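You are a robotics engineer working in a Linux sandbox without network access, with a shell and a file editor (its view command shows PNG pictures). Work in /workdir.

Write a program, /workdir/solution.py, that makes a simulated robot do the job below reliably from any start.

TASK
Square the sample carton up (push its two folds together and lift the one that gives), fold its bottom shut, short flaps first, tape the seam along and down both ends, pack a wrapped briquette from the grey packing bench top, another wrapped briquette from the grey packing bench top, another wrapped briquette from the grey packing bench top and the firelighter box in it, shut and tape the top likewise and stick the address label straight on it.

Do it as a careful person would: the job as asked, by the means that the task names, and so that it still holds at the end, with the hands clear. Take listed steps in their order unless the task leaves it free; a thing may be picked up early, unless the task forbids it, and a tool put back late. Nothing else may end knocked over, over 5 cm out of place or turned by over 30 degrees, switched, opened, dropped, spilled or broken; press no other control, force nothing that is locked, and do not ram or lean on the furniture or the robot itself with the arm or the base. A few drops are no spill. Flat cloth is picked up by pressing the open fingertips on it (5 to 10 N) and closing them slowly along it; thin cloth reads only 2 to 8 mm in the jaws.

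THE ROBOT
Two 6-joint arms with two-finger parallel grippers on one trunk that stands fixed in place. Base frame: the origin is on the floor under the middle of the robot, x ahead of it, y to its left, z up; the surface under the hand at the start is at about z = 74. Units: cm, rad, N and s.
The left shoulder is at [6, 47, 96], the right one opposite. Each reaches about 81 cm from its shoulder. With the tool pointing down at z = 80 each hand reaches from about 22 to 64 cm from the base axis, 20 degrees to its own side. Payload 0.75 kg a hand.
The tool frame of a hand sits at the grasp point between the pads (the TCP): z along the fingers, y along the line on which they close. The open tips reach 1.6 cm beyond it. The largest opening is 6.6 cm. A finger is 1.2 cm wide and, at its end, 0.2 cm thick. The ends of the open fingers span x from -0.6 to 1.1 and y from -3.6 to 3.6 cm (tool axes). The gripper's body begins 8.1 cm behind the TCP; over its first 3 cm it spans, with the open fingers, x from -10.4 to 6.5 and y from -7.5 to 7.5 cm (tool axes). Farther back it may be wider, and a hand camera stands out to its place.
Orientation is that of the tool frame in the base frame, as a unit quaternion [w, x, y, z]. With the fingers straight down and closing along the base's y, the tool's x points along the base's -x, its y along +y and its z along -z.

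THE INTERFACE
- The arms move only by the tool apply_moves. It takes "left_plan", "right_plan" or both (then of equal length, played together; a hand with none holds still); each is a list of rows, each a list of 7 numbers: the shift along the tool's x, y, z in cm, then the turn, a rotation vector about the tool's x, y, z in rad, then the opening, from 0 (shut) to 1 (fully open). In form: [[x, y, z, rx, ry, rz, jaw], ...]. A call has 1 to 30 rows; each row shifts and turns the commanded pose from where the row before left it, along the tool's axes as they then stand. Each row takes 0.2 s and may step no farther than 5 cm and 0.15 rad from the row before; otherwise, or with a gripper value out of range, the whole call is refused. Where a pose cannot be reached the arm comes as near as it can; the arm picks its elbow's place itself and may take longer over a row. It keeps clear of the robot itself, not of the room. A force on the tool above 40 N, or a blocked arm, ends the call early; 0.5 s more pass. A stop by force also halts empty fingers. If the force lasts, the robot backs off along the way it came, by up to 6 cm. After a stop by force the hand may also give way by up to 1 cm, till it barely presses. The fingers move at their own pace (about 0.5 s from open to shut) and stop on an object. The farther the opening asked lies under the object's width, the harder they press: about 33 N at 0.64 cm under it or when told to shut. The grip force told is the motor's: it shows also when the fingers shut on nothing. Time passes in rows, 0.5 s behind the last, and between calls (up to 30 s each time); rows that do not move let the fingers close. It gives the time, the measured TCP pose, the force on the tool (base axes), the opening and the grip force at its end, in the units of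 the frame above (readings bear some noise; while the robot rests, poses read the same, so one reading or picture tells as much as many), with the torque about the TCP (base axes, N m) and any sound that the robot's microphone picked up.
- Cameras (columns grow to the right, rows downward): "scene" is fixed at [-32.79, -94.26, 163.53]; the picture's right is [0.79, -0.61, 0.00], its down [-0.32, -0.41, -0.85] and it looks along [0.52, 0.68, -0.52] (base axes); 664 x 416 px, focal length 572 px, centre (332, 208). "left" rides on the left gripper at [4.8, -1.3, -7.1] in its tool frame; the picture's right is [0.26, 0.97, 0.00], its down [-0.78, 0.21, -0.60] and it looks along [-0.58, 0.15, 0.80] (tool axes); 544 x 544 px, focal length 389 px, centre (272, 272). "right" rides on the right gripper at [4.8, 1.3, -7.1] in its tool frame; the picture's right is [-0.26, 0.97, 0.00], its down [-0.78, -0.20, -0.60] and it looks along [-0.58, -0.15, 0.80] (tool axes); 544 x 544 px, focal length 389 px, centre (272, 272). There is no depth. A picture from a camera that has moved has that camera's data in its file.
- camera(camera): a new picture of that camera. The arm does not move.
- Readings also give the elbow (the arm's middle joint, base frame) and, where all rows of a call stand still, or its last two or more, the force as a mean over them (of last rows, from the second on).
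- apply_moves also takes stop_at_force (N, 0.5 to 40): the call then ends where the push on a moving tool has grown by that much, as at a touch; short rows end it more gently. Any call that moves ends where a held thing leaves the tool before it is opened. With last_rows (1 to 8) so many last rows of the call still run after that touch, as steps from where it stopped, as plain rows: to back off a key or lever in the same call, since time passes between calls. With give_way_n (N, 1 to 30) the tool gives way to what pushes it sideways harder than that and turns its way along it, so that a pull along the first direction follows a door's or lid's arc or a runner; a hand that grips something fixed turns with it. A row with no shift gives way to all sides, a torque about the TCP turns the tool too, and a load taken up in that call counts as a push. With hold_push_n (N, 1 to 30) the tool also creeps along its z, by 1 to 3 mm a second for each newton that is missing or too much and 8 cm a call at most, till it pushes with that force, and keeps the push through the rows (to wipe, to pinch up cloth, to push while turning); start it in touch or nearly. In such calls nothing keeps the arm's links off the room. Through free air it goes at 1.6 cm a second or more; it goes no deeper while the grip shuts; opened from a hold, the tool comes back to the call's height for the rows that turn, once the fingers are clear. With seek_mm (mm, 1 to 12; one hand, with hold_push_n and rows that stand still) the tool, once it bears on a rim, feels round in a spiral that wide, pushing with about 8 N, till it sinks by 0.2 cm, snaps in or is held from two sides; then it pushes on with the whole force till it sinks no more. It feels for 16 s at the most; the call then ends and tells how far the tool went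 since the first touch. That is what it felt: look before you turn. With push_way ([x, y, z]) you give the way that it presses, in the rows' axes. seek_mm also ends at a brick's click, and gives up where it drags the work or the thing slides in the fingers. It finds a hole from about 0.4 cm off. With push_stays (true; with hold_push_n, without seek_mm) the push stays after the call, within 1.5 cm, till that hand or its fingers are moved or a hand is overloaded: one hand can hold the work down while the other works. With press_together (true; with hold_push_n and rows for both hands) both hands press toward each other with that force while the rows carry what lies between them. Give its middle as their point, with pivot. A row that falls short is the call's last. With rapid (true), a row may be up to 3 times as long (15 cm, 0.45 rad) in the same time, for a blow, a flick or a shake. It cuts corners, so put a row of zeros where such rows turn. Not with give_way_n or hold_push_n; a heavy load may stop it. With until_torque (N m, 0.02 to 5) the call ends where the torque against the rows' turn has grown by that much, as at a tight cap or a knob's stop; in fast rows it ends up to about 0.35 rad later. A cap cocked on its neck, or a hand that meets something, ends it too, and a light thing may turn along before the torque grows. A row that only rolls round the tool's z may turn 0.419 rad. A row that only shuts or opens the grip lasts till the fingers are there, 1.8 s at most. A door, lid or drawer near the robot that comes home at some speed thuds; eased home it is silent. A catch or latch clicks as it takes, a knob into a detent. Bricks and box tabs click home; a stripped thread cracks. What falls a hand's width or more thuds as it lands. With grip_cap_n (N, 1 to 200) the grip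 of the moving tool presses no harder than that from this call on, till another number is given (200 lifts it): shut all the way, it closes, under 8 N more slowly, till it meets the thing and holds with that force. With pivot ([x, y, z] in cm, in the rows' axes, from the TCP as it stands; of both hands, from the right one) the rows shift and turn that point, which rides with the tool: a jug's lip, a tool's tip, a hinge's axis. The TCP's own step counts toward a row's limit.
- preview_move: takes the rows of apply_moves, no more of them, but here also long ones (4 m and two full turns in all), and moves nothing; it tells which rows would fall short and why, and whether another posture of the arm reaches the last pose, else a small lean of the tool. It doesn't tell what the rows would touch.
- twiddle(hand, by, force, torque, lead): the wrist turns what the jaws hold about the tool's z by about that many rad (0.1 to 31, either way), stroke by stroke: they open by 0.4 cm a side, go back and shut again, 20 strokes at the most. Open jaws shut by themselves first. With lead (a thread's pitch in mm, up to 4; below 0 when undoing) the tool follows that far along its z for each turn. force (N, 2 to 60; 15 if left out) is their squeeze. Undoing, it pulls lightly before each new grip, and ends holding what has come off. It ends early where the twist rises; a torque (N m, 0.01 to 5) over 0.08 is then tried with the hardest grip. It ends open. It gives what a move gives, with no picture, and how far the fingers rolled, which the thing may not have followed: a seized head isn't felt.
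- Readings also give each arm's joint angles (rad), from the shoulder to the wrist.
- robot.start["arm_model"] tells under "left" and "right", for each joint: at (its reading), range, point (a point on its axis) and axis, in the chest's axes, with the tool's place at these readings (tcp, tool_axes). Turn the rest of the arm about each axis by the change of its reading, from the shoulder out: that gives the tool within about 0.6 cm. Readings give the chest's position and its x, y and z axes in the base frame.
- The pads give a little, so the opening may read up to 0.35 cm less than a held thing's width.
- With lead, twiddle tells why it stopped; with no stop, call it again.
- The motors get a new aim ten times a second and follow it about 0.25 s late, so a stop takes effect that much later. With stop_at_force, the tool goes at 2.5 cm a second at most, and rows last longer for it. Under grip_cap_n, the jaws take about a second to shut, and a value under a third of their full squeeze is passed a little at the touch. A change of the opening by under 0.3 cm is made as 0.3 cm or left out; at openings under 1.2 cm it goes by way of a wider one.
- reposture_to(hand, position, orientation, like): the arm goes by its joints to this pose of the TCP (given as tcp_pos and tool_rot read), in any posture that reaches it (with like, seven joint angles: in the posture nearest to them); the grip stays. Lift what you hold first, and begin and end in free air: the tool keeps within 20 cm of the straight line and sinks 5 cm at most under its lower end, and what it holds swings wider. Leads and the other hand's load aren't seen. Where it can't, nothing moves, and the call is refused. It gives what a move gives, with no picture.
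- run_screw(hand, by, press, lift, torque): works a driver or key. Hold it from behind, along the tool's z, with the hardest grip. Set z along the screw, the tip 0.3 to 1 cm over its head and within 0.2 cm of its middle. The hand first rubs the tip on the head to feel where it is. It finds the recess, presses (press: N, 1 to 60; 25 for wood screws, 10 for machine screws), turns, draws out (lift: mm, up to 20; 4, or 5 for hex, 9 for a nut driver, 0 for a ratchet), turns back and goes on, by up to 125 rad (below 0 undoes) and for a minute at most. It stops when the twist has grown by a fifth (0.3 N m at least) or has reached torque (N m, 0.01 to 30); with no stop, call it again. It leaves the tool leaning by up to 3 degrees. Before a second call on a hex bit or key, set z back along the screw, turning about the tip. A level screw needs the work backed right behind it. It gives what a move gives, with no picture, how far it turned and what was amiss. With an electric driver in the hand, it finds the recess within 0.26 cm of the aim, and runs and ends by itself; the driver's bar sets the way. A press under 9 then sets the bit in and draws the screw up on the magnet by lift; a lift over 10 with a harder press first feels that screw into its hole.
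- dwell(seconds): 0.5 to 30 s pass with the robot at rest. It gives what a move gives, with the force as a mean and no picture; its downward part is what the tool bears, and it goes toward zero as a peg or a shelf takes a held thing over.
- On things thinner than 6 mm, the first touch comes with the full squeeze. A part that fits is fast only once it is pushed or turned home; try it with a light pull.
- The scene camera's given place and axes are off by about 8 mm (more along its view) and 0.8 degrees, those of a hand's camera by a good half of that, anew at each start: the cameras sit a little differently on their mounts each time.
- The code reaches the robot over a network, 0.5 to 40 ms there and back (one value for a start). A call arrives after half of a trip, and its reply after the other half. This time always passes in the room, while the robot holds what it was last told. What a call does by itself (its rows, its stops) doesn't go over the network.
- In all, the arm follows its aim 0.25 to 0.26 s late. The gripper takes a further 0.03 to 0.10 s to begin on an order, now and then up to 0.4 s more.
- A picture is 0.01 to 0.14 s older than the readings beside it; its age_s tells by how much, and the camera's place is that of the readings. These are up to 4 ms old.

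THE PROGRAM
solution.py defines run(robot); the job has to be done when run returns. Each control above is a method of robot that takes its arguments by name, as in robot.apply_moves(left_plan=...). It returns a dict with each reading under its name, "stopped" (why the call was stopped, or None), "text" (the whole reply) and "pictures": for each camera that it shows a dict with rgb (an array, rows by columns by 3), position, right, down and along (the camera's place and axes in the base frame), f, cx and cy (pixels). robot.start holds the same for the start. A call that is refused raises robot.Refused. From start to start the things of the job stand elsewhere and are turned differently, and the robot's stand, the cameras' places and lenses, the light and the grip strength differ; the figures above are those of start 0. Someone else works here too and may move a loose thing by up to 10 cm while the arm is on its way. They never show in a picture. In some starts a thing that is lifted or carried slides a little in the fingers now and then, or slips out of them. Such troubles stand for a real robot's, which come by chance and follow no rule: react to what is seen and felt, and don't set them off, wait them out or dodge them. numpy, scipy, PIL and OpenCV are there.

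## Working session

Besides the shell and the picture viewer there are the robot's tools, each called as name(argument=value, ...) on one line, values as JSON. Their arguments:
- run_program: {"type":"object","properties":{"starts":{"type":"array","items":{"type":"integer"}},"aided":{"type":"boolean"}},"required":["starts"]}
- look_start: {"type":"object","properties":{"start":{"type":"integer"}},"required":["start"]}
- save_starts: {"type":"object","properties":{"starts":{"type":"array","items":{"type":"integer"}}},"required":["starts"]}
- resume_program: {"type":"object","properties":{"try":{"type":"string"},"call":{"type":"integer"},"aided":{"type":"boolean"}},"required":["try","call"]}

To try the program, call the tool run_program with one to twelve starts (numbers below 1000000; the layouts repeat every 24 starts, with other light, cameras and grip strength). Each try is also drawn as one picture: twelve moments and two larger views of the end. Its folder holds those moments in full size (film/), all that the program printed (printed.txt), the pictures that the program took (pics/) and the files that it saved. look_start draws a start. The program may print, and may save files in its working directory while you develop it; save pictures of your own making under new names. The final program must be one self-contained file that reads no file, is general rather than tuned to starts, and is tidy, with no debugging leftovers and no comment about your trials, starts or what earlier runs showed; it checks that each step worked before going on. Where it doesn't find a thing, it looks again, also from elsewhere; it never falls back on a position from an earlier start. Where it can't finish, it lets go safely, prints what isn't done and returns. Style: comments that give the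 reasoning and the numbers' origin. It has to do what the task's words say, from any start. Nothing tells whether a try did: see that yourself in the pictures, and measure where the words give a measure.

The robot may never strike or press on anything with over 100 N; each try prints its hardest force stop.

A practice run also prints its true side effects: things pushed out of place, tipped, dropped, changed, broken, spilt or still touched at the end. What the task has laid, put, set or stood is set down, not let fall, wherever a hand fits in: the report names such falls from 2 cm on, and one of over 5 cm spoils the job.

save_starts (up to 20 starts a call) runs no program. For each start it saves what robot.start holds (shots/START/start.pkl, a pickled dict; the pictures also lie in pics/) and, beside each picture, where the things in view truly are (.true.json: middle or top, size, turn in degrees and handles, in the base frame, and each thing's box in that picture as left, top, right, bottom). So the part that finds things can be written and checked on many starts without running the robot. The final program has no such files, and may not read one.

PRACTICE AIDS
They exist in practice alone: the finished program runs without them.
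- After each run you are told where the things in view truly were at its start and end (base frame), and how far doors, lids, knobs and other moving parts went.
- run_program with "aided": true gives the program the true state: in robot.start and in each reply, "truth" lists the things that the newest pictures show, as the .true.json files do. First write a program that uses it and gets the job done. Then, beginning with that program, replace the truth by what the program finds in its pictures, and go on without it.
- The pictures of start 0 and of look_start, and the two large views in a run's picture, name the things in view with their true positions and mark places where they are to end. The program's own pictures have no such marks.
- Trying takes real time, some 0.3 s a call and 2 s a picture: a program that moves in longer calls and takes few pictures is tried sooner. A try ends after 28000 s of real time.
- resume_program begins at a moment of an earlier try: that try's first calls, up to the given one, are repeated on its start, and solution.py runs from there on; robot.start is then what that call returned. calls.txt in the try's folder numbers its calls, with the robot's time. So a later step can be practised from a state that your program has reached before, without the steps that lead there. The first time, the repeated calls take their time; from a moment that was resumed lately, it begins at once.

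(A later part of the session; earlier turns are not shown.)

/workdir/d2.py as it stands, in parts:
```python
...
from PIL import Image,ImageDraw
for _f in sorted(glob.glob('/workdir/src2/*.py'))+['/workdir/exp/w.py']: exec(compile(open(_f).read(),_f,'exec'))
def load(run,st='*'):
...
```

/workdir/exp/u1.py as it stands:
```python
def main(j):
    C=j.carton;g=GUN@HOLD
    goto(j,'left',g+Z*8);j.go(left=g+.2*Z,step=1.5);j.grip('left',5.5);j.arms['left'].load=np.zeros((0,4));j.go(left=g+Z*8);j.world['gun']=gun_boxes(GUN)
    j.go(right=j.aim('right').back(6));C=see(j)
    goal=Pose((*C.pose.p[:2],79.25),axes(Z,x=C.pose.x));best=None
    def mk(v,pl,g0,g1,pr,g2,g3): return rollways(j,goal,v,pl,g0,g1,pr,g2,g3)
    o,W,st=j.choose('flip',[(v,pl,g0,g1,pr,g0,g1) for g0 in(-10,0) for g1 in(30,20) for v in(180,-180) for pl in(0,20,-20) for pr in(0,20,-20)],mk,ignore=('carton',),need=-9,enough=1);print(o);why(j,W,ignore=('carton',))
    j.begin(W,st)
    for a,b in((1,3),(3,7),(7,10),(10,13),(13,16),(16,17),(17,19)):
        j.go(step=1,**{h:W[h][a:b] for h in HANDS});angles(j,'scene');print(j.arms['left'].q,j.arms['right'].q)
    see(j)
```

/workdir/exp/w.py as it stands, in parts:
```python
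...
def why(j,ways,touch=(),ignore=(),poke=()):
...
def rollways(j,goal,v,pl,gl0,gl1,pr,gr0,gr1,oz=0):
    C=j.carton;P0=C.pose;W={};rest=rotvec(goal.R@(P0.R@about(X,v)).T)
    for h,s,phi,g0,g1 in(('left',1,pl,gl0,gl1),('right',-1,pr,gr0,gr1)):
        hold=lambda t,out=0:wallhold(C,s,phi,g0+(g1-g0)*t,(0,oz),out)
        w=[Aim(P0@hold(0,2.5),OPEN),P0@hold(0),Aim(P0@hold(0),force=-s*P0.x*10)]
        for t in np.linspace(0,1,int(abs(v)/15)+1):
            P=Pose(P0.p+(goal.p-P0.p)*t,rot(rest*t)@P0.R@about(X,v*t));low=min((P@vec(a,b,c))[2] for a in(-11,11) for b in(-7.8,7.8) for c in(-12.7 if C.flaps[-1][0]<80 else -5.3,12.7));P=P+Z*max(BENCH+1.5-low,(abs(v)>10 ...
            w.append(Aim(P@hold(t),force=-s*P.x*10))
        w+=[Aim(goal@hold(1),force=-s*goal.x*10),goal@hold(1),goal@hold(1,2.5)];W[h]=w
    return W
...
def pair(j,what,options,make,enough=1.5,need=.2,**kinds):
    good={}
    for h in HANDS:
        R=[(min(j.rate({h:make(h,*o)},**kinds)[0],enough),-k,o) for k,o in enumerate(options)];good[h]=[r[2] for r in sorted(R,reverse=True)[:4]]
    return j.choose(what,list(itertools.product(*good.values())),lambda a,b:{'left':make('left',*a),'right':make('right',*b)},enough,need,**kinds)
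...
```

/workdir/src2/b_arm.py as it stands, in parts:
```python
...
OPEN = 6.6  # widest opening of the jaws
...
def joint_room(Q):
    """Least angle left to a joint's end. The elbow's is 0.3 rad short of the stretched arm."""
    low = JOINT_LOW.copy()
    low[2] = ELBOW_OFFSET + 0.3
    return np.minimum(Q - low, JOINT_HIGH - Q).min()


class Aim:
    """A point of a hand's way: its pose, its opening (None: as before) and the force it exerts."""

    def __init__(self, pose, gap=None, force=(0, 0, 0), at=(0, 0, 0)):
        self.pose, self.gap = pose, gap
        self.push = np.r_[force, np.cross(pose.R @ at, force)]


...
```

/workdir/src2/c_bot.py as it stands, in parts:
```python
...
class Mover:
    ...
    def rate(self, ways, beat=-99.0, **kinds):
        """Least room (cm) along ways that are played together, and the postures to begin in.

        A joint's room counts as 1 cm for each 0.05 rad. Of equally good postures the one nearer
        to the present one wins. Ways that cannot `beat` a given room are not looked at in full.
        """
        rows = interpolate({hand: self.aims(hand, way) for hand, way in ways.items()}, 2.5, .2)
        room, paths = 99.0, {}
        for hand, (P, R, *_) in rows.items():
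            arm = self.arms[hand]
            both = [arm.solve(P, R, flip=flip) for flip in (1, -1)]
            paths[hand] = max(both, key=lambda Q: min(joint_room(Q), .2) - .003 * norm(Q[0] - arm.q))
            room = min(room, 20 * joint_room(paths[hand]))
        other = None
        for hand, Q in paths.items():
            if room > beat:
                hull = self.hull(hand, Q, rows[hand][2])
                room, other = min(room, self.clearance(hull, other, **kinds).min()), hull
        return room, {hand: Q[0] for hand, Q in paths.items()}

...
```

```bash
cd /workdir; python3 - <<'E'
s=open('exp/u1.py').read()
a=s.index("    def mk(v");b=s.index("    j.begin")
s=s[:a]+'''    opts=[(p,g0,g1) for g0 in(-25,-10,-40) for g1 in(40,25) for p in(0,20,-20,45,-45)];R=[]
    for v in(180,-180):
        o,W,st=pair(j,'flip',opts,lambda h,*o:rollways(j,goal,v,*o,*o)[h],ignore=('carton',),need=-99,enough=2);R.append((j.rate(W,ignore=('carton',))[0],v,o,W,st));print(R[-1][:3])
    o,W,st=max(R,key=lambda r:r[0])[2:];why(j,W,ignore=('carton',))
'''+s[b:]
open('exp/u1.py','w').write(s)
E
time ./go exp/u1.py 45 255 | tail -14
```

```text
[0.12 0.65 1.52 0.68 1.62 1.11] [1.08 0.55 1.72 1.73 0.21 1.69]
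Traceback (most recent call last):
  File "/workdir/dry.py", line 27, in <module>
    G['run'](R());print('dry ok',spy[0].n)
    ~~~~~~~~^^^^^
  File "solution.py", line 649, in run
    main(j)
    ~~~~^^^
  File "solution.py", line 866, in main
    j.go(step=1,**{h:W[h][a:b] for h in HANDS});angles(j,'scene');print(j.arms['left'].q,j.arms['right'].q)
    ~~~~^^^^^^^^^^^^^^^^^^^^^^^^^^^^^^^^^^^^^^^
  File "solution.py", line 398, in go
    raise Trouble(f"the {hand} arm cannot reach along its way")
sol.Trouble: the right arm cannot reach along its way
real	0m3.223s
user	0m3.073s
sys	0m0.135s
```

resume_program(try="runs/045_start18", call=255, aided=true)

```text
start 18: the program crashed; ended at 340 s after 15 calls; force stops 0; side effects: order carton right is still touched; order carton left is still touched; picture: runs/046_start18/film.png
truly, at the start (base frame, cm): wrapped briquette middle [27.0, -18.9, 75.9], turned 2.0 degrees; sample carton inside top [30.0, 21.5, 81.8], turned -90.0 degrees; wrapped briquette middle [27.0, -26.3, 75.9], turned 4.0 degrees; wrapped briquette middle [27.0, -11.5, 75.9], turned 0.0 degrees; firelighter box middle [46.0, -27.4, 75.5], turned 174.0 degrees; address label middle [44.5, -14.5, 81.5], turned -90.0 degrees; sample carton left wall middle [34.5, 25.0, 74.8], turned to 2.0 degrees (shut 90.0, open 0.0); sample carton left top flap middle [43.0, 25.0, 74.8], turned to 0.0 degrees (shut 90.0, open 0.0); sample carton front top flap middle [43.4, 21.5, 74.2], turned to 0.0 degrees (shut 90.0, open 0.0); sample carton back wall middle [34.5, 6.5, 75.1], turned to 178.0 degrees (shut 90.0, open 0.0); sample carton back top flap middle [43.4, 6.5, 75.1], turned to 0.0 degrees (shut 90.0, open 0.0); sample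 carton left bottom flap middle [26.0, 25.0, 74.8], turned to 0.0 degrees (shut 90.0, open 0.0); sample carton front bottom flap middle [25.6, 21.5, 74.2], turned to 0.0 degrees (shut 90.0, open 0.0); sample carton right wall middle [34.5, 3.0, 74.4], turned to 2.0 degrees (shut 90.0, open 0.0); sample carton back bottom flap middle [25.6, 6.5, 75.1], turned to 0.0 degrees (shut 90.0, open 0.0); label feeder middle [47.1, -14.5, 77.7], turned -90.0 degrees
truly, at the end (base frame, cm): wrapped briquette middle [27.0, -18.9, 75.9], turned 2.0 degrees; sample carton inside top [36.0, 19.0, 91.1], turned -118.0 degrees; wrapped briquette middle [27.0, -26.3, 75.9], turned 4.0 degrees; wrapped briquette middle [27.0, -11.5, 75.9], turned 0.0 degrees; firelighter box middle [46.0, -27.4, 75.5], turned 174.0 degrees; address label middle [44.5, -14.5, 81.5], turned -90.0 degrees; sample carton right wall middle [30.7, 9.0, 86.7], turned to 89.2 degrees (shut 90.0, open 0.0); sample carton right bottom flap middle [32.6, 12.4, 91.3], turned to 91.2 degrees (shut 90.0, open 0.0); sample carton left top flap middle [41.3, 28.7, 78.2], turned to 0.0 degrees (shut 90.0, open 0.0); sample carton right top flap middle [30.7, 9.0, 78.2], turned to -0.0 degrees (shut 90.0, open 0.0); sample carton back bottom flap middle [39.4, 17.0, 91.7], turned to 90.4 degrees (shut 90.0, open 0.0); sample carton front bottom flap middle [32.7, 20.8, 91.7], turned to 90.3 degrees (shut 90.0, open 0.0); sample carton front top flap middle [29.4, 22.6, 77.8], turned to 0.8 degrees (shut 90.0, open 0.0); red tape gun middle [36.1, 47.1, 76.9], turned 9.0 degrees; label feeder middle [47.1, -14.5, 77.7], turned -90.0 degrees; carton leaflet middle [69.4, 14.0, 87.3], turned -90.0 degrees
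truly, parts that move: sample carton left wall turns from 90 (shut) to 0 (open) degrees: 2 at the start, 2 to 2 on the way, 2 at the end; sample carton left top flap turns from 90 (shut) to 0 (open) degrees: 0 at the start, 0 to 0 on the way, 0 at the end; sample carton front top flap turns from 90 (shut) to 0 (open) degrees: 0 at the start, 0 to 0.8 on the way, 0.8 at the end; sample carton back wall turns from 90 (shut) to 0 (open) degrees: 178 at the start, 90.7 to 178 on the way, 90.8 at the end; sample carton back top flap turns from 90 (shut) to 0 (open) degrees: 0 at the start, 0 to 1.4 on the way, 1.4 at the end; sample carton left bottom flap turns from 90 (shut) to 0 (open) degrees: 0 at the start, 0 to 0 on the way, 0 at the end; sample carton front bottom flap turns from 90 (shut) to 0 (open) degrees: 0 at the start, 0 to 90.4 on the way, 90.3 at the end; sample carton right wall turns from 90 (shut) to 0 (open) degrees: 2 at the start, 2 to 89.3 on the way, 89.2 at the end
#256 l [47.8 47.7 97.8] d [-0.4 -0.  -0.4] r1.5 F [-0. -1. -3.] g 2.16  
#257 l [32.9 44.6 85.9] d [-0.5  0.  -0.2] r0.5 F [ 2. -0. -4.] g 2.16  
#258 l [32.9 44.6 78.1] d [-0.3  0.  -0. ] r0.4 F [0. 0. 0.] g 2.16  
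#259 l [32.9 44.6 78.1] d [-0.3 -0.   0. ] r0.5 F [ 0. -0.  0.] g 5.48  
#260 l [32.9 44.6 85.9] d [-0.2  0.   0.1] r0.3 F [ 0.  0. -2.] g 5.48  
#261 r [ 40.9   7.  101.2] d [ 0.1 -0.2 -0.5] r0.6 F [6. 6. 1.] g 0.0  
   #264 wall 89.2 bb=90 fb=90 rb=91 bt=1 ft=1 lt=0 ([29.3, 22.5, 86.6], -119.0, 90)
   carton [35.99 18.7  86.64] x 61.3 z [ 0.  0. -1.] 89.2 [90. 93. 90. 91.] [ 1.  0.  1. -0.]
(np.float64(-1.1436691258701555), 180, ((-45, -40, 25), (45, -40, 40)))
(np.float64(1.2643071753883401), -180, ((20, -40, 40), (20, -40, 40)))
left n=39 joint4 row23 4.1; gun row38 s26 1.3;
right n=39 joint1 row23 8.8; robot row18 s25 1.5;
apart [19, 0, 6] 21.5
#265 r [ 15.7   3.4 102.4] d [-0.  -0.2 -0. ] r0.3 F [-1. -3.  1.] g 6.6  
#266 r [28.6  5.  87. ] d [ 0.  -0.1  0.2] r0.3 F [-2. -2.  2.] g 6.6  
#267 l [47.1 36.7 89.7] d [-0.3  0.1  0.3] r0.3 F [-4. -0.  0.] g 6.56  
#268 l [43.6 32.3 87.1] d [-0.   0.2  0.3] r0.7 F [-3.  1.  1.] g 6.56  
#269 l [42.4 30.1 87.1] d [-0.2  0.4 -0. ] r0.5 F [12. 11.  0.] g 6.56  
#269 r [29.8  7.2 87. ] d [-0.1 -0.1  0.3] r0.2 F [ -6. -16.   4.] g 6.6  
   #270 wall 89.2 bb=90 fb=90 rb=91 bt=1 ft=1 lt=0 rt=-0
[0.12 0.65 1.52 0.68 1.62 1.12] [1.08 0.55 1.72 1.76 0.21 1.65]
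Traceback (most recent call last):
  File "solution.py", line 649, in run
    main(j)
    ~~~~^^^
  File "solution.py", line 866, in main
    j.go(step=1,**{h:W[h][a:b] for h in HANDS});angles(j,'scene');print(j.arms['left'].q,j.arms['right'].q)
    ~~~~^^^^^^^^^^^^^^^^^^^^^^^^^^^^^^^^^^^^^^^
  File "solution.py", line 398, in go
    raise Trouble(f"the {hand} arm cannot reach along its way")
<run_path>.Trouble: the right arm cannot reach along its way
```

```bash
cd /workdir; python3 - <<'E'
s=open('src2/c_bot.py').read()
s=s.replace("            room = min(room, 20 * joint_room(paths[hand]))\n","            room = min(room, 20 * joint_room(paths[hand]), wrist_room(paths[hand]))\n")
open('src2/c_bot.py','w').write(s)
s=open('src2/b_arm.py').read()
s=s.replace("class Aim:",'''def wrist_room(Q):
    """A nearly straight wrist counts as little room (cm), a forearm that has to spin as none."""
    spinning = np.abs(np.diff(Q[:, 3])).max(initial=0)
    return min(0.6 + 5 * np.abs(Q[:, 4]).min(), 6 * (0.75 - spinning))


class Aim:''')
open('src2/b_arm.py','w').write(s)
s=open('exp/w.py').read()
s=s.replace("g0+(g1-g0)*t,(0,oz),out)\n        w=[Aim(P0@hold(0,2.5),OPEN),P0@hold(0),Aim(P0@hold(0),force=-s*P0.x*10)]\n        for t in np.linspace(0,1,int","np.interp(t,(0,g0[1],1),(g0[0],0,g1)) if isinstance(g0,tuple) else g0+(g1-g0)*t,(0,oz),out)\n        w=[Aim(P0@hold(0,2.5),OPEN),P0@hold(0),Aim(P0@hold(0),force=-s*P0.x*10)]\n        for t in np.linspace(0,1,int")
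open('exp/w.py','w').write(s)
s=open('exp/u1.py').read()
s=s.replace("[(p,g0,g1) for g0 in(-25,-10,-40) for g1 in(40,25)","[(p,(g0,m),g1) for m in(.5,.3,.7) for g0 in(-25,-15,-40) for g1 in(40,28)")
s="def main(j):\n    C=j.carton\n"+s[s.index("    goal="):]
open('exp/u2.py','w').write(s)
E
time ./go exp/u2.py 46 264 | tail -14
```

```text
(np.float64(-0.8653501233618421), 180, ((-45, (-40, 0.7), 40), (45, (-40, 0.3), 40)))
(np.float64(0.31989905309638855), -180, ((20, (-40, 0.5), 40), (20, (-40, 0.5), 40)))
left n=39 joint4 row24 3.4; gun row38 s26 1.6;
right n=39 joint1 row23 8.8; robot row20 s25 1.2;
apart [19, 0, 6] 21.5
[0.12 0.68 1.46 0.67 1.66 1.12] [1.1  0.55 1.71 1.77 0.17 1.68]
[-0.02  0.62  1.72  1.07  1.61  0.23] [ 1.28  0.56  1.83  0.73 -0.6   2.17]
[ 0.01  0.9   1.5   1.17  1.9  -0.59] [ 1.2   0.75  1.87  0.21 -1.05  1.8 ]
[ 0.08  1.01  1.24  0.92  2.02 -1.35] [ 1.06  0.76  1.84 -0.35 -0.91  1.32]
[ 0.13  0.79  1.47  0.67  1.57 -2.09] [ 1.09  0.67  1.7  -0.85 -0.23  1.14]
[ 0.13  0.83  1.46  0.67  1.54 -2.11] [ 1.09  0.72  1.7  -0.74 -0.25  1.03]
[ 0.09  0.85  1.4   0.64  1.59 -2.12] [ 1.1   0.66  1.81 -0.59 -0.3   0.87]
   carton [35.99 18.7  86.64] x 61.3 z [ 0.  0. -1.] 89.2 [90. 93. 90. 91.] [ 1.  0.  1. -0.]
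dry ok 285
real	0m6.591s
user	0m6.293s
sys	0m0.164s
```

resume_program(try="runs/046_start18", call=264, aided=true)

```text
start 18: the program ran to its end; ended at 357 s after 21 calls; force stops 0; side effects: none; picture: runs/047_start18/film.png
truly, at the start (base frame, cm): wrapped briquette middle [27.0, -18.9, 75.9], turned 2.0 degrees; sample carton inside top [30.0, 21.5, 81.8], turned -90.0 degrees; wrapped briquette middle [27.0, -26.3, 75.9], turned 4.0 degrees; wrapped briquette middle [27.0, -11.5, 75.9], turned 0.0 degrees; firelighter box middle [46.0, -27.4, 75.5], turned 174.0 degrees; address label middle [44.5, -14.5, 81.5], turned -90.0 degrees; sample carton left wall middle [34.5, 25.0, 74.8], turned to 2.0 degrees (shut 90.0, open 0.0); sample carton left top flap middle [43.0, 25.0, 74.8], turned to 0.0 degrees (shut 90.0, open 0.0); sample carton front top flap middle [43.4, 21.5, 74.2], turned to 0.0 degrees (shut 90.0, open 0.0); sample carton back wall middle [34.5, 6.5, 75.1], turned to 178.0 degrees (shut 90.0, open 0.0); sample carton back top flap middle [43.4, 6.5, 75.1], turned to 0.0 degrees (shut 90.0, open 0.0); sample carton left bottom flap middle [26.0, 25.0, 74.8], turned to 0.0 degrees (shut 90.0, open 0.0); sample carton front bottom flap middle [25.6, 21.5, 74.2], turned to 0.0 degrees (shut 90.0, open 0.0); sample carton right wall middle [34.5, 3.0, 74.4], turned to 2.0 degrees (shut 90.0, open 0.0); sample carton back bottom flap middle [25.6, 6.5, 75.1], turned to 0.0 degrees (shut 90.0, open 0.0); label feeder middle [47.1, -14.5, 77.7], turned -90.0 degrees
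truly, at the end (base frame, cm): sample carton middle [42.5, 15.3, 79.2], turned -121.0 degrees; wrapped briquette middle [27.0, -18.9, 75.9], turned 2.0 degrees; wrapped briquette middle [27.0, -26.3, 75.9], turned 4.0 degrees; wrapped briquette middle [27.0, -11.5, 75.9], turned 0.0 degrees; firelighter box middle [46.0, -27.4, 75.5], turned 174.0 degrees; address label middle [44.5, -14.5, 81.5], turned -90.0 degrees; sample carton left wall middle [41.7, 28.8, 79.2], turned to 89.2 degrees (shut 90.0, open 0.0); sample carton right wall middle [30.1, 9.7, 79.2], turned to 89.2 degrees (shut 90.0, open 0.0); sample carton left top flap middle [41.7, 28.8, 87.7], turned to 0.0 degrees (shut 90.0, open 0.0); sample carton right top flap middle [30.1, 9.7, 87.7], turned to -0.0 degrees (shut 90.0, open 0.0); sample carton left bottom flap middle [39.8, 25.5, 74.6], turned to 90.0 degrees (shut 90.0, open 0.0); sample carton right bottom flap middle [32.0, 13.0, 74.6], turned to 90.0 degrees (shut 90.0, open 0.0); sample carton front bottom flap middle [39.2, 17.3, 74.2], turned to 90.2 degrees (shut 90.0, open 0.0); sample carton back bottom flap middle [32.5, 21.2, 74.2], turned to 90.3 degrees (shut 90.0, open 0.0); red tape gun middle [36.1, 47.1, 76.9], turned 9.0 degrees; sample carton back wall middle [29.3, 23.2, 79.2], turned to 90.8 degrees (shut 90.0, open 0.0)
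truly, parts that move: sample carton left wall turns from 90 (shut) to 0 (open) degrees: 2 at the start, 2 to 89.2 on the way, 89.2 at the end; sample carton left top flap turns from 90 (shut) to 0 (open) degrees: 0 at the start, 0 to 0 on the way, 0 at the end; sample carton front top flap turns from 90 (shut) to 0 (open) degrees: 0 at the start, 0 to 1.1 on the way, 1.1 at the end; sample carton back wall turns from 90 (shut) to 0 (open) degrees: 178 at the start, 90.8 to 178 on the way, 90.8 at the end; sample carton back top flap turns from 90 (shut) to 0 (open) degrees: 0 at the start, 0 to 1.4 on the way, 0.8 at the end; sample carton left bottom flap turns from 90 (shut) to 0 (open) degrees: 0 at the start, 0 to 90 on the way, 90 at the end; sample carton front bottom flap turns from 90 (shut) to 0 (open) degrees: 0 at the start, 0 to 90.3 on the way, 90.2 at the end; sample carton right wall turns from 90 (shut) to 0 (open) degrees: 2 at the start, 2 to 89.2 on the way, 89.2 at the end
nt1 row23 8.8; robot row20 s25 1.2;
apart [19, 0, 6] 21.5
#265 r [ 14.7   3.5 104.1] d [ 0.  -0.1  0.1] r0.3 F [-2. -3. -0.] g 6.6  
#266 r [28.5  5.3 87. ] d [0.  0.  0.3] r0.3 F [-0. -3.  1.] g 6.6  
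#267 l [47.8 36.4 89.7] d [-0.2  0.1  0.2] r0.4 F [-5. -0. -1.] g 6.56  
#268 l [44.3 32.1 87. ] d [-0.1  0.2  0.2] r0.4 F [-5.  0.  0.] g 6.56  
#269 l [43.  29.9 87. ] d [-0.1  0.5 -0.1] r0.5 F [11. 11. -2.] g 6.56  
#269 r [29.8  7.4 87. ] d [-0.1  0.1  0.5] r1.1 F [ -7. -13.   3.] g 6.6  
   #270 wall 89.2 bb=90 fb=90 rb=91 bt=1 ft=1 rt=-0 ([29.5, 23.0, 86.7], -119.0, 90)
[0.12 0.68 1.46 0.67 1.66 1.12] [1.1  0.55 1.71 1.77 0.17 1.68]
#271 l [43.  30.  89.8] d [-0.   0.3  0.1] r0.8 F [ 8. 10.  0.] g 6.56  
#271 r [29.7  7.4 89.9] d [-0.4  0.1  0.3] r0.4 F [-6. -9.  1.] g 6.6  
   #272 wall 89.2 bb=90 fb=90 rb=91 bt=1 rt=-0
[-0.02  0.62  1.72  1.07  1.61  0.23] [ 1.28  0.56  1.83  0.73 -0.6   2.17]
#273 l [43.5 29.5 87.7] d [-0.1  0.2  0.2] r0.6 F [1. 8. 2.] g 6.56  
#273 r [30.4  7.2 87.7] d [-0.6  0.2  0.2] r0.6 F [-5. -6.  0.] g 6.6  
   #274 wall 89.2 bb=90 fb=90 bt=1 ft=1 rt=-0
[ 0.01  0.9   1.5   1.17  1.9  -0.59] [ 1.2   0.75  1.87  0.21 -1.05  1.8 ]
#275 l [43.  29.7 84.9] d [-0.1  0.1  0.1] r0.1 F [1. 8. 1.] g 6.6  
#275 r [30.   7.5 84.9] d [-0.4  0.1 -0.4] r0.5 F [-6. -7. -3.] g 6.6  
   #276 wall 89.2 bb=90 fb=90 bt=1 ft=1 lt=0 rt=-0 ([39.9, 16.6, 78.8], -121.0, 44)
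[ 0.08  1.01  1.24  0.92  2.02 -1.35] [ 1.06  0.76  1.84 -0.35 -0.91  1.32]
#277 l [43.  29.6 81.8] d [-0.3  0.  -0.2] r0.3 F [10.  8. -2.] g 6.56  
#277 r [30.1  7.6 81.8] d [-0.3 -0.  -0.5] r0.5 F [-4. -9. -3.] g 6.6  
   #278 wall 89.2 bb=90 fb=90 lb=90 bt=1 ft=1 lt=0 rt=-0
[ 0.13  0.79  1.47  0.67  1.57 -2.09] [ 1.09  0.67  1.7  -0.85 -0.23  1.14]
#279 l [43.  29.6 80. ] d [-0.1  0.3  0.8] r0.2 F [ 2. 12. 10.] g 6.56  
#279 r [30.1  7.6 80. ] d [-0.2  0.1  0.5] r1.0 F [ -7. -17.   7.] g 6.6  
   #280 wall 89.2 bb=90 fb=90 lb=90 bt=1 ft=1 lt=0 rt=-0
[ 0.13  0.83  1.46  0.67  1.54 -2.11] [ 1.09  0.72  1.7  -0.74 -0.25  1.03]
#281 l [44.2 31.7 80. ] d [-0.1  0.1  0.3] r0.5 F [-4. -1.  2.] g 6.56  
#281 r [28.8  5.5 80. ] d [-0.1 -0.3 -0.5] r0.7 F [ 2.  4. -3.] g 6.6  
   #282 wall 89.2 bb=90 fb=90 lb=90 bt=1 ft=1 lt=0 rt=-0
[ 0.09  0.85  1.4   0.64  1.59 -2.12] [ 1.1   0.66  1.81 -0.59 -0.3   0.87]
   #285 wall 89.2 bb=90 fb=90 lb=90 rb=90 ft=1 lt=0 rt=-0 ([42.5, 15.3, 79.2], -121.0, 90)
   carton [35.89 19.25 79.24] x 58.6 z [ 0. -0.  1.] 89.2 [90. 90. 90. 90.] [ 1.  0.  1. -0.]
```

```bash
cd /workdir && ls && ls src2 exp runs | head -150 && cat src2/a_geom.py src2/b_arm.py
```

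```text
build.py
calfit.py
calfit2.py
d2.py
dev.py
dry.py
exp
go
mk.py
mont.py
pics
py
runs
servo.py
shots
show.py
solution.py
src
src2
start0
tmp
exp:
a1.py
a2.py
c.py
cal.py
f1.py
f2.py
f3.py
f4.py
g1.py
grip.py
gun.py
r1.py
s3.py
s4.py
s5.py
sq.py
sq2.py
t1.py
t2.py
t3.py
t4.py
t5.py
t6.py
t7.py
u1.py
u2.py
w.py

runs:
003_start11
004_start10
004_start13
004_start18
005_start18
006_start18
007_start18
008_start18
009_start18
010_start18
011_start18
012_start18
013_start18
014_start18
015_start18
016_start18
017_start18
018_start18
019_start18
020_start18
021_start18
022_start18
023_start18
024_start18
025_start18
026_start18
027_start18
028_start18
029_start18
030_start18
031_start18
032_start18
033_start18
034_start18
035_start18
036_start18
037_start18
038_start18
039_start18
040_start18
041_start18
042_start18
043_start18
044_start18
045_start18
046_start18
047_start18

src2:
a_geom.py
b_arm.py
c_bot.py
d_things.py
z_dev.py
import copy
import itertools
import math
import re

import cv2
import numpy as np
from scipy.interpolate import interp1d
from scipy.ndimage import map_coordinates
from scipy.optimize import least_squares
from scipy.spatial.transform import Rotation

# ----------------------------------------------------------------------------------------------
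# Geometry. Lengths are in cm; angles are in rad unless a function says degrees.
# ----------------------------------------------------------------------------------------------

X, Y, Z = np.eye(3)
HANDS = ("left", "right")
OTHER = {"left": "right", "right": "left"}
BENCH = 74.0  # height of the bench top, from the task


class Trouble(Exception):
    """A step cannot be done, or its check failed."""


def vec(*values):
    return np.array(values, float)


def norm(v):
    return np.linalg.norm(v, axis=-1)


def unit(v):
    v = np.asarray(v, float)
    return v / np.linalg.norm(v, axis=-1, keepdims=True)


def cos(degrees):
    return np.cos(np.radians(degrees))


def sin(degrees):
    return np.sin(np.radians(degrees))


def heading(degrees):
    return vec(cos(degrees), sin(degrees), 0)


def bearing(v):
    """Direction of v on the bench, in degrees."""
    return math.degrees(math.atan2(v[1], v[0]))


def rot(v):
    return cv2.Rodrigues(np.asarray(v, float))[0]


def about(axis, degrees):
    return rot(axis * math.radians(degrees))


def rotvec(R):
    return Rotation.from_matrix(R).as_rotvec()


def axes(z, x=None, y=None):
    """The rotation with this z axis whose x (or y) axis is nearest to the one given."""
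    z = unit(z)
    y = np.cross(z, x) if y is None else np.asarray(y, float)
    y = unit(y - z * (y @ z))
    return np.column_stack([np.cross(y, z), y, z])


class Pose:
    """A frame: origin p and axes R. pose @ thing takes a pose or points to the outer frame."""

    def __init__(self, p=(0, 0, 0), R=np.eye(3)):
        self.p, self.R = np.array(p, float), np.array(R, float)
        self.x, self.y, self.z = self.R.T

    def __matmul__(self, thing):
        if isinstance(thing, Pose):
            return Pose(self.p + self.R @ thing.p, self.R @ thing.R)
        return self.p + np.asarray(thing, float) @ self.R.T

    def __add__(self, shift):
        return Pose(self.p + shift, self.R)

    def __sub__(self, shift):
        return Pose(self.p - shift, self.R)

    def inv(self):
        return Pose(-self.p @ self.R, self.R.T)

    def back(self, distance):
        return self + -distance * self.z

    def turned(self, R, centre):
        return Pose(centre + R @ (self.p - centre), R @ self.R)


def flat(p, degrees, z=BENCH):
    """An upright frame at height z whose x axis has the given bearing."""
    return Pose((p[0], p[1], z), about(Z, degrees))


def placed(R, local, point):
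    """The pose with axes R whose own point `local` lies at `point`."""
    return Pose(point - R @ local, R)


def block(frame, low, high):
    """A box, as (pose of its middle, half sizes), from two opposite corners in a frame."""
    low, high = np.array(low, float), np.array(high, float)
    return Pose(frame @ ((low + high) / 2), frame.R), np.abs(high - low) / 2


def box_distance(points, boxes):
    """Signed distance from each point to the nearest of the boxes."""
    nearest = np.full(points.shape[:-1], 99.0)
    for frame, half in boxes:
        d = np.abs((points - frame.p) @ frame.R) - half
        nearest = np.minimum(nearest, norm(np.maximum(d, 0)) + np.minimum(d.max(-1), 0))
    return nearest


# ----------------------------------------------------------------------------------------------
# One arm: kinematics, joint errors and a hull of spheres
# ----------------------------------------------------------------------------------------------

# Link lengths, the elbow's offset angle and the joint ranges are those of
# robot.start["arm_model"]. Its third joint is fixed, which leaves six.
UPPER_ARM, FOREARM, HAND, ELBOW_OFFSET = 30.585, 30.0, 19.97, 0.1959
JOINT_LOW = vec(-3.054, -1.815, 0.035, -3.054, -1.832, -3.054)
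JOINT_HIGH = vec(3.054, 1.2217, 3.106, 3.054, 2.199, 3.054)
OPEN = 6.6  # widest opening of the jaws

# The servos stop short by a dead band and sag under the arm's weight. Both were fitted to the
# difference between commanded and read joint angles in free air, and are added to each command.
DEAD_BAND = np.radians([0.12, 0.53, 0.42, 0.18, 0.18, 0.15])
SAG_PER_NM = np.radians([0, 0.15, 0.13, 0.5, 0.3, 0])
# Under a push they give way like springs (fitted to the torque readings). A hand presses with a
# chosen force, and stays in place, when its command lies that much beyond what it touches.
GIVE_PER_NM = np.radians([0.8, 0.2, 0.25, 0.9, 0.45, 5.0])

# Spheres (x, y, z, radius) round the gripper in the tool frame, measured in pictures that one
# hand took of the other. A finger's y counts outward from its pad.
FINGER = vec((.25, .1, 1.15, .5), (.2, .5, -.3, .9), (.9, 1.2, -2.3, 1), (-.8, 1.2, -2.3, 1),
             (1.8, 1.55, -4.5, 1.2), (-1.7, 1.55, -4.5, 1.2))
BODY = vec(*[(0, y, -8.4, 1.8) for y in (-6.2, -3.7, -1.2, 1.2, 3.7, 6.2)],  # rail
           *[(x, y, z, 1.9) for x, z in ((-10, -11), (-7.6, -11.9)) for y in (-.8, .8)],  # mount
           (-5, 0, -12, 1.6), (-1.2, 0, -11.3, 3), (0, 0, -15.5, 3.8), (0, 0, -20, 3.6))  # motors
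TOOL_IN_WRIST = np.column_stack([-Z, Y, X])


def spin(axis, angles):
    """Rotations about a coordinate axis (0, 1 or 2), one for each angle."""
    i, j = (axis + 1) % 3, (axis + 2) % 3
    R = np.zeros((len(angles), 3, 3))
    R[:, axis, axis] = 1
    R[:, i, i] = R[:, j, j] = np.cos(angles)
    R[:, j, i] = np.sin(angles)
    R[:, i, j] = -R[:, j, i]
    return R


class Arm:
    """Joint angles are always the motors' readings; poses are true ones, as far as calibrated."""

    def __init__(self, hand):
        self.hand = hand
        self.side = 1.0 if hand == "left" else -1.0
        self.sign = vec(-self.side, 1, 1, -self.side, 1, -self.side)  # the left arm is mirrored
        self.shoulder = vec(6, 47 * self.side, 96)
        self.offset = np.zeros(6)  # true joint angles less the readings
        self.shift = np.zeros(3)  # true place of the shoulder less the given one
        self.camera = None  # pose in the tool frame
        self.q = None  # where the arm was last sent
        self.gap = OPEN  # the opening last asked for
        self.load = np.zeros((0, 4))  # spheres round what the hand holds, in the tool frame
        self.push = np.zeros(6)  # the force (N) and torque (N cm) it was last told to exert
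        self.sent = None  # the pose the robot has as its command
        self.trend = np.zeros(6)  # each joint's last direction, for the dead band

    def chain(self, Q, true=True):
        """TCP, tool axes, joint centres (shoulder, elbow, wrist) and joint axes for rows of Q."""
        a = (np.atleast_2d(Q) + self.offset * true) * self.sign
        shoulder = np.tile(self.shoulder + self.shift * true, (len(a), 1))
        waist = spin(2, a[:, 0])
        elbow = shoulder + UPPER_ARM * (waist @ spin(1, a[:, 1] + ELBOW_OFFSET))[:, :, 2]
        fore = waist @ spin(1, a[:, 1] + a[:, 2] - np.pi / 2) @ spin(0, a[:, 3])
        wrist = elbow + FOREARM * fore[:, :, 0]
        R = fore @ spin(1, a[:, 4]) @ spin(0, a[:, 5]) @ TOOL_IN_WRIST
        joint_axes = np.stack([waist[:, :, 2], waist[:, :, 1], waist[:, :, 1], fore[:, :, 0],
                               fore[:, :, 1], R[:, :, 2]], 1) * self.sign[:, None]
        return wrist + HAND * R[:, :, 2], R, (shoulder, elbow, wrist), joint_axes

    def tool(self, q=None, true=True):
        p, R = self.chain(self.q if q is None else q, true)[:2]
        return Pose(p[0], R[0])

    def sag(self, q, push=np.zeros(6)):
        """How far each joint gives under a push and the links' weights (kg, of a ViperX 300)."""
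        p, R, centres, joint_axes = self.chain(q, False)
        (s, e, w), z = [c[0] for c in centres], R[0, :, 2]
        joints, torque = np.array([s, s, e, w, w, w]), np.zeros(6)
        links = ((.79, s + .68 * (e - s)), (.32, e + .35 * (w - e)), (.41, e + .84 * (w - e)),
                 (.115, w + 4.7 * z), (.6, w + 11 * z))
        for n, (mass, centre) in enumerate(links, 2):
            torque[:n] += mass * .0981 * np.cross(centre - joints[:n], joint_axes[0, :n])[:, 2]
        pushing = ((np.cross(p - joints, push[:3]) + push[3:]) * joint_axes[0]).sum(1) / 100
        return SAG_PER_NM * torque - GIVE_PER_NM * pushing

    def solve(self, P, R, roll=None, flip=1):
        """Joint angles along the tool places P and axes R, without a jump of the wrist.

        The forearm's roll goes on from `roll`, else `flip` picks one of the two wrist postures.
        Where the wrist is nearly straight the roll follows only in part: an exact answer
        would spin it round for the sake of a degree.
        """
        z = R[:, :, 2]
        for _ in range(2):
            w = P - HAND * z - self.shoulder - self.shift
            d = np.clip(norm(w), 1, UPPER_ARM + FOREARM - 1e-6)
            slope = np.arctan2(np.hypot(w[:, 0], w[:, 1]), w[:, 2])
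            upper = slope - np.arccos((UPPER_ARM**2 + d * d - FOREARM**2) / (2 * UPPER_ARM * d))
            lower = slope + np.arccos((FOREARM**2 + d * d - UPPER_ARM**2) / (2 * FOREARM * d))
            waist = np.arctan2(w[:, 1], w[:, 0])
            fore = spin(2, waist) @ spin(1, lower - np.pi / 2)
            M = fore.transpose(0, 2, 1) @ R @ TOOL_IN_WRIST.T
            exact = np.arctan2(flip * M[:, 1, 0], -flip * M[:, 2, 0])
            now = exact[0] if roll is None else (roll + self.offset[3]) * self.sign[3]
            rolls = np.zeros(len(P))
            for i, bent in enumerate(1 - M[:, 0, 0] ** 2):
                now += ((exact[i] - now + np.pi / 2) % np.pi - np.pi / 2) * min(1, bent / .12**2)
                rolls[i] = now
            pitch = np.arctan2(M[:, 1, 0] * np.sin(rolls) - M[:, 2, 0] * np.cos(rolls), M[:, 0, 0])
            wrist = spin(0, rolls) @ spin(1, pitch)
            z = (fore @ wrist)[:, :, 0]
        rest = wrist.transpose(0, 2, 1) @ M
        twist = np.unwrap(np.arctan2(rest[:, 2, 1] - rest[:, 1, 2], rest[:, 1, 1] + rest[:, 2, 2]))
        upper -= ELBOW_OFFSET
        angles = np.column_stack([waist, upper, lower - upper, rolls, pitch, twist])
        return angles * self.sign - self.offset

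    def spheres(self, Q, gap):
        """Centres (rows of Q, spheres, 3) and radii: the fingers, the body, the arm, the load."""
        p, R, (shoulder, elbow, wrist), _ = self.chain(Q)
        lens = vec((5.2, -1.4 * self.side, -8, 1.3))
        parts = np.vstack([FINGER, FINGER * vec(1, -1, 1, 1), BODY, lens, self.load])
        local = np.tile(parts[:, :3], (len(p), 1, 1))
        local[:, :FINGERS, 1] += np.reshape(gap, (-1, 1)) / 2 * np.sign(parts[:FINGERS, 1])
        centres = p[:, None] + local @ R.transpose(0, 2, 1)
        links = [elbow + t * (wrist - elbow) for t in (0, .2, .4, .55, .7, .85)]
        links += [shoulder + t * (elbow - shoulder) for t in (.6, .8)]
        n = len(parts) - len(self.load)
        return (np.concatenate([centres[:, :n], np.stack(links, 1), centres[:, n:]], 1),
                np.r_[parts[:n, 3], np.full(len(links), 3.4), parts[n:, 3]])


FINGERS = 2 * len(FINGER)  # so many of an arm's spheres are the fingers'


def joint_room(Q):
    """Least angle left to a joint's end. The elbow's is 0.3 rad short of the stretched arm."""
    low = JOINT_LOW.copy()
    low[2] = ELBOW_OFFSET + 0.3
    return np.minimum(Q - low, JOINT_HIGH - Q).min()


def wrist_room(Q):
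    """A nearly straight wrist counts as little room (cm), a forearm that has to spin as none."""
    spinning = np.abs(np.diff(Q[:, 3])).max(initial=0)
    return min(0.6 + 5 * np.abs(Q[:, 4]).min(), 6 * (0.75 - spinning))


class Aim:
    """A point of a hand's way: its pose, its opening (None: as before) and the force it exerts."""

    def __init__(self, pose, gap=None, force=(0, 0, 0), at=(0, 0, 0)):
        self.pose, self.gap = pose, gap
        self.push = np.r_[force, np.cross(pose.R @ at, force)]


def interpolate(ways, step, turn):
    """Cut lists of aims, one for each hand and played together, into rows: P, R, gaps, pushes."""
    count = max(len(way) for way in ways.values())
    ways = {hand: way + way[-1:] * (count - len(way)) for hand, way in ways.items()}
    rows = {hand: [(a.pose.p, a.pose.R, a.gap, a.push)] for hand, (a, *_) in ways.items()}
    for k in range(1, count):
        legs = {hand: (b.pose.p - a.pose.p, rotvec(a.pose.R.T @ b.pose.R), b.push - a.push)
                for hand, way in ways.items() for a, b in [way[k - 1:k + 1]]}
        n = max(1, *(math.ceil(max(norm(d) / step, norm(v) / turn, norm(f[:3]) / 3))
                     for d, v, f in legs.values()))
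        for hand, (d, v, f) in legs.items():
            a, b = ways[hand][k - 1:k + 1]
            rows[hand] += [(a.pose.p + d * t, a.pose.R @ rot(v * t), b.gap, a.push + f * t)
                           for t in np.arange(1, n + 1) / n]
    return {hand: [np.array(column) for column in zip(*rows[hand])] for hand in ways}
```

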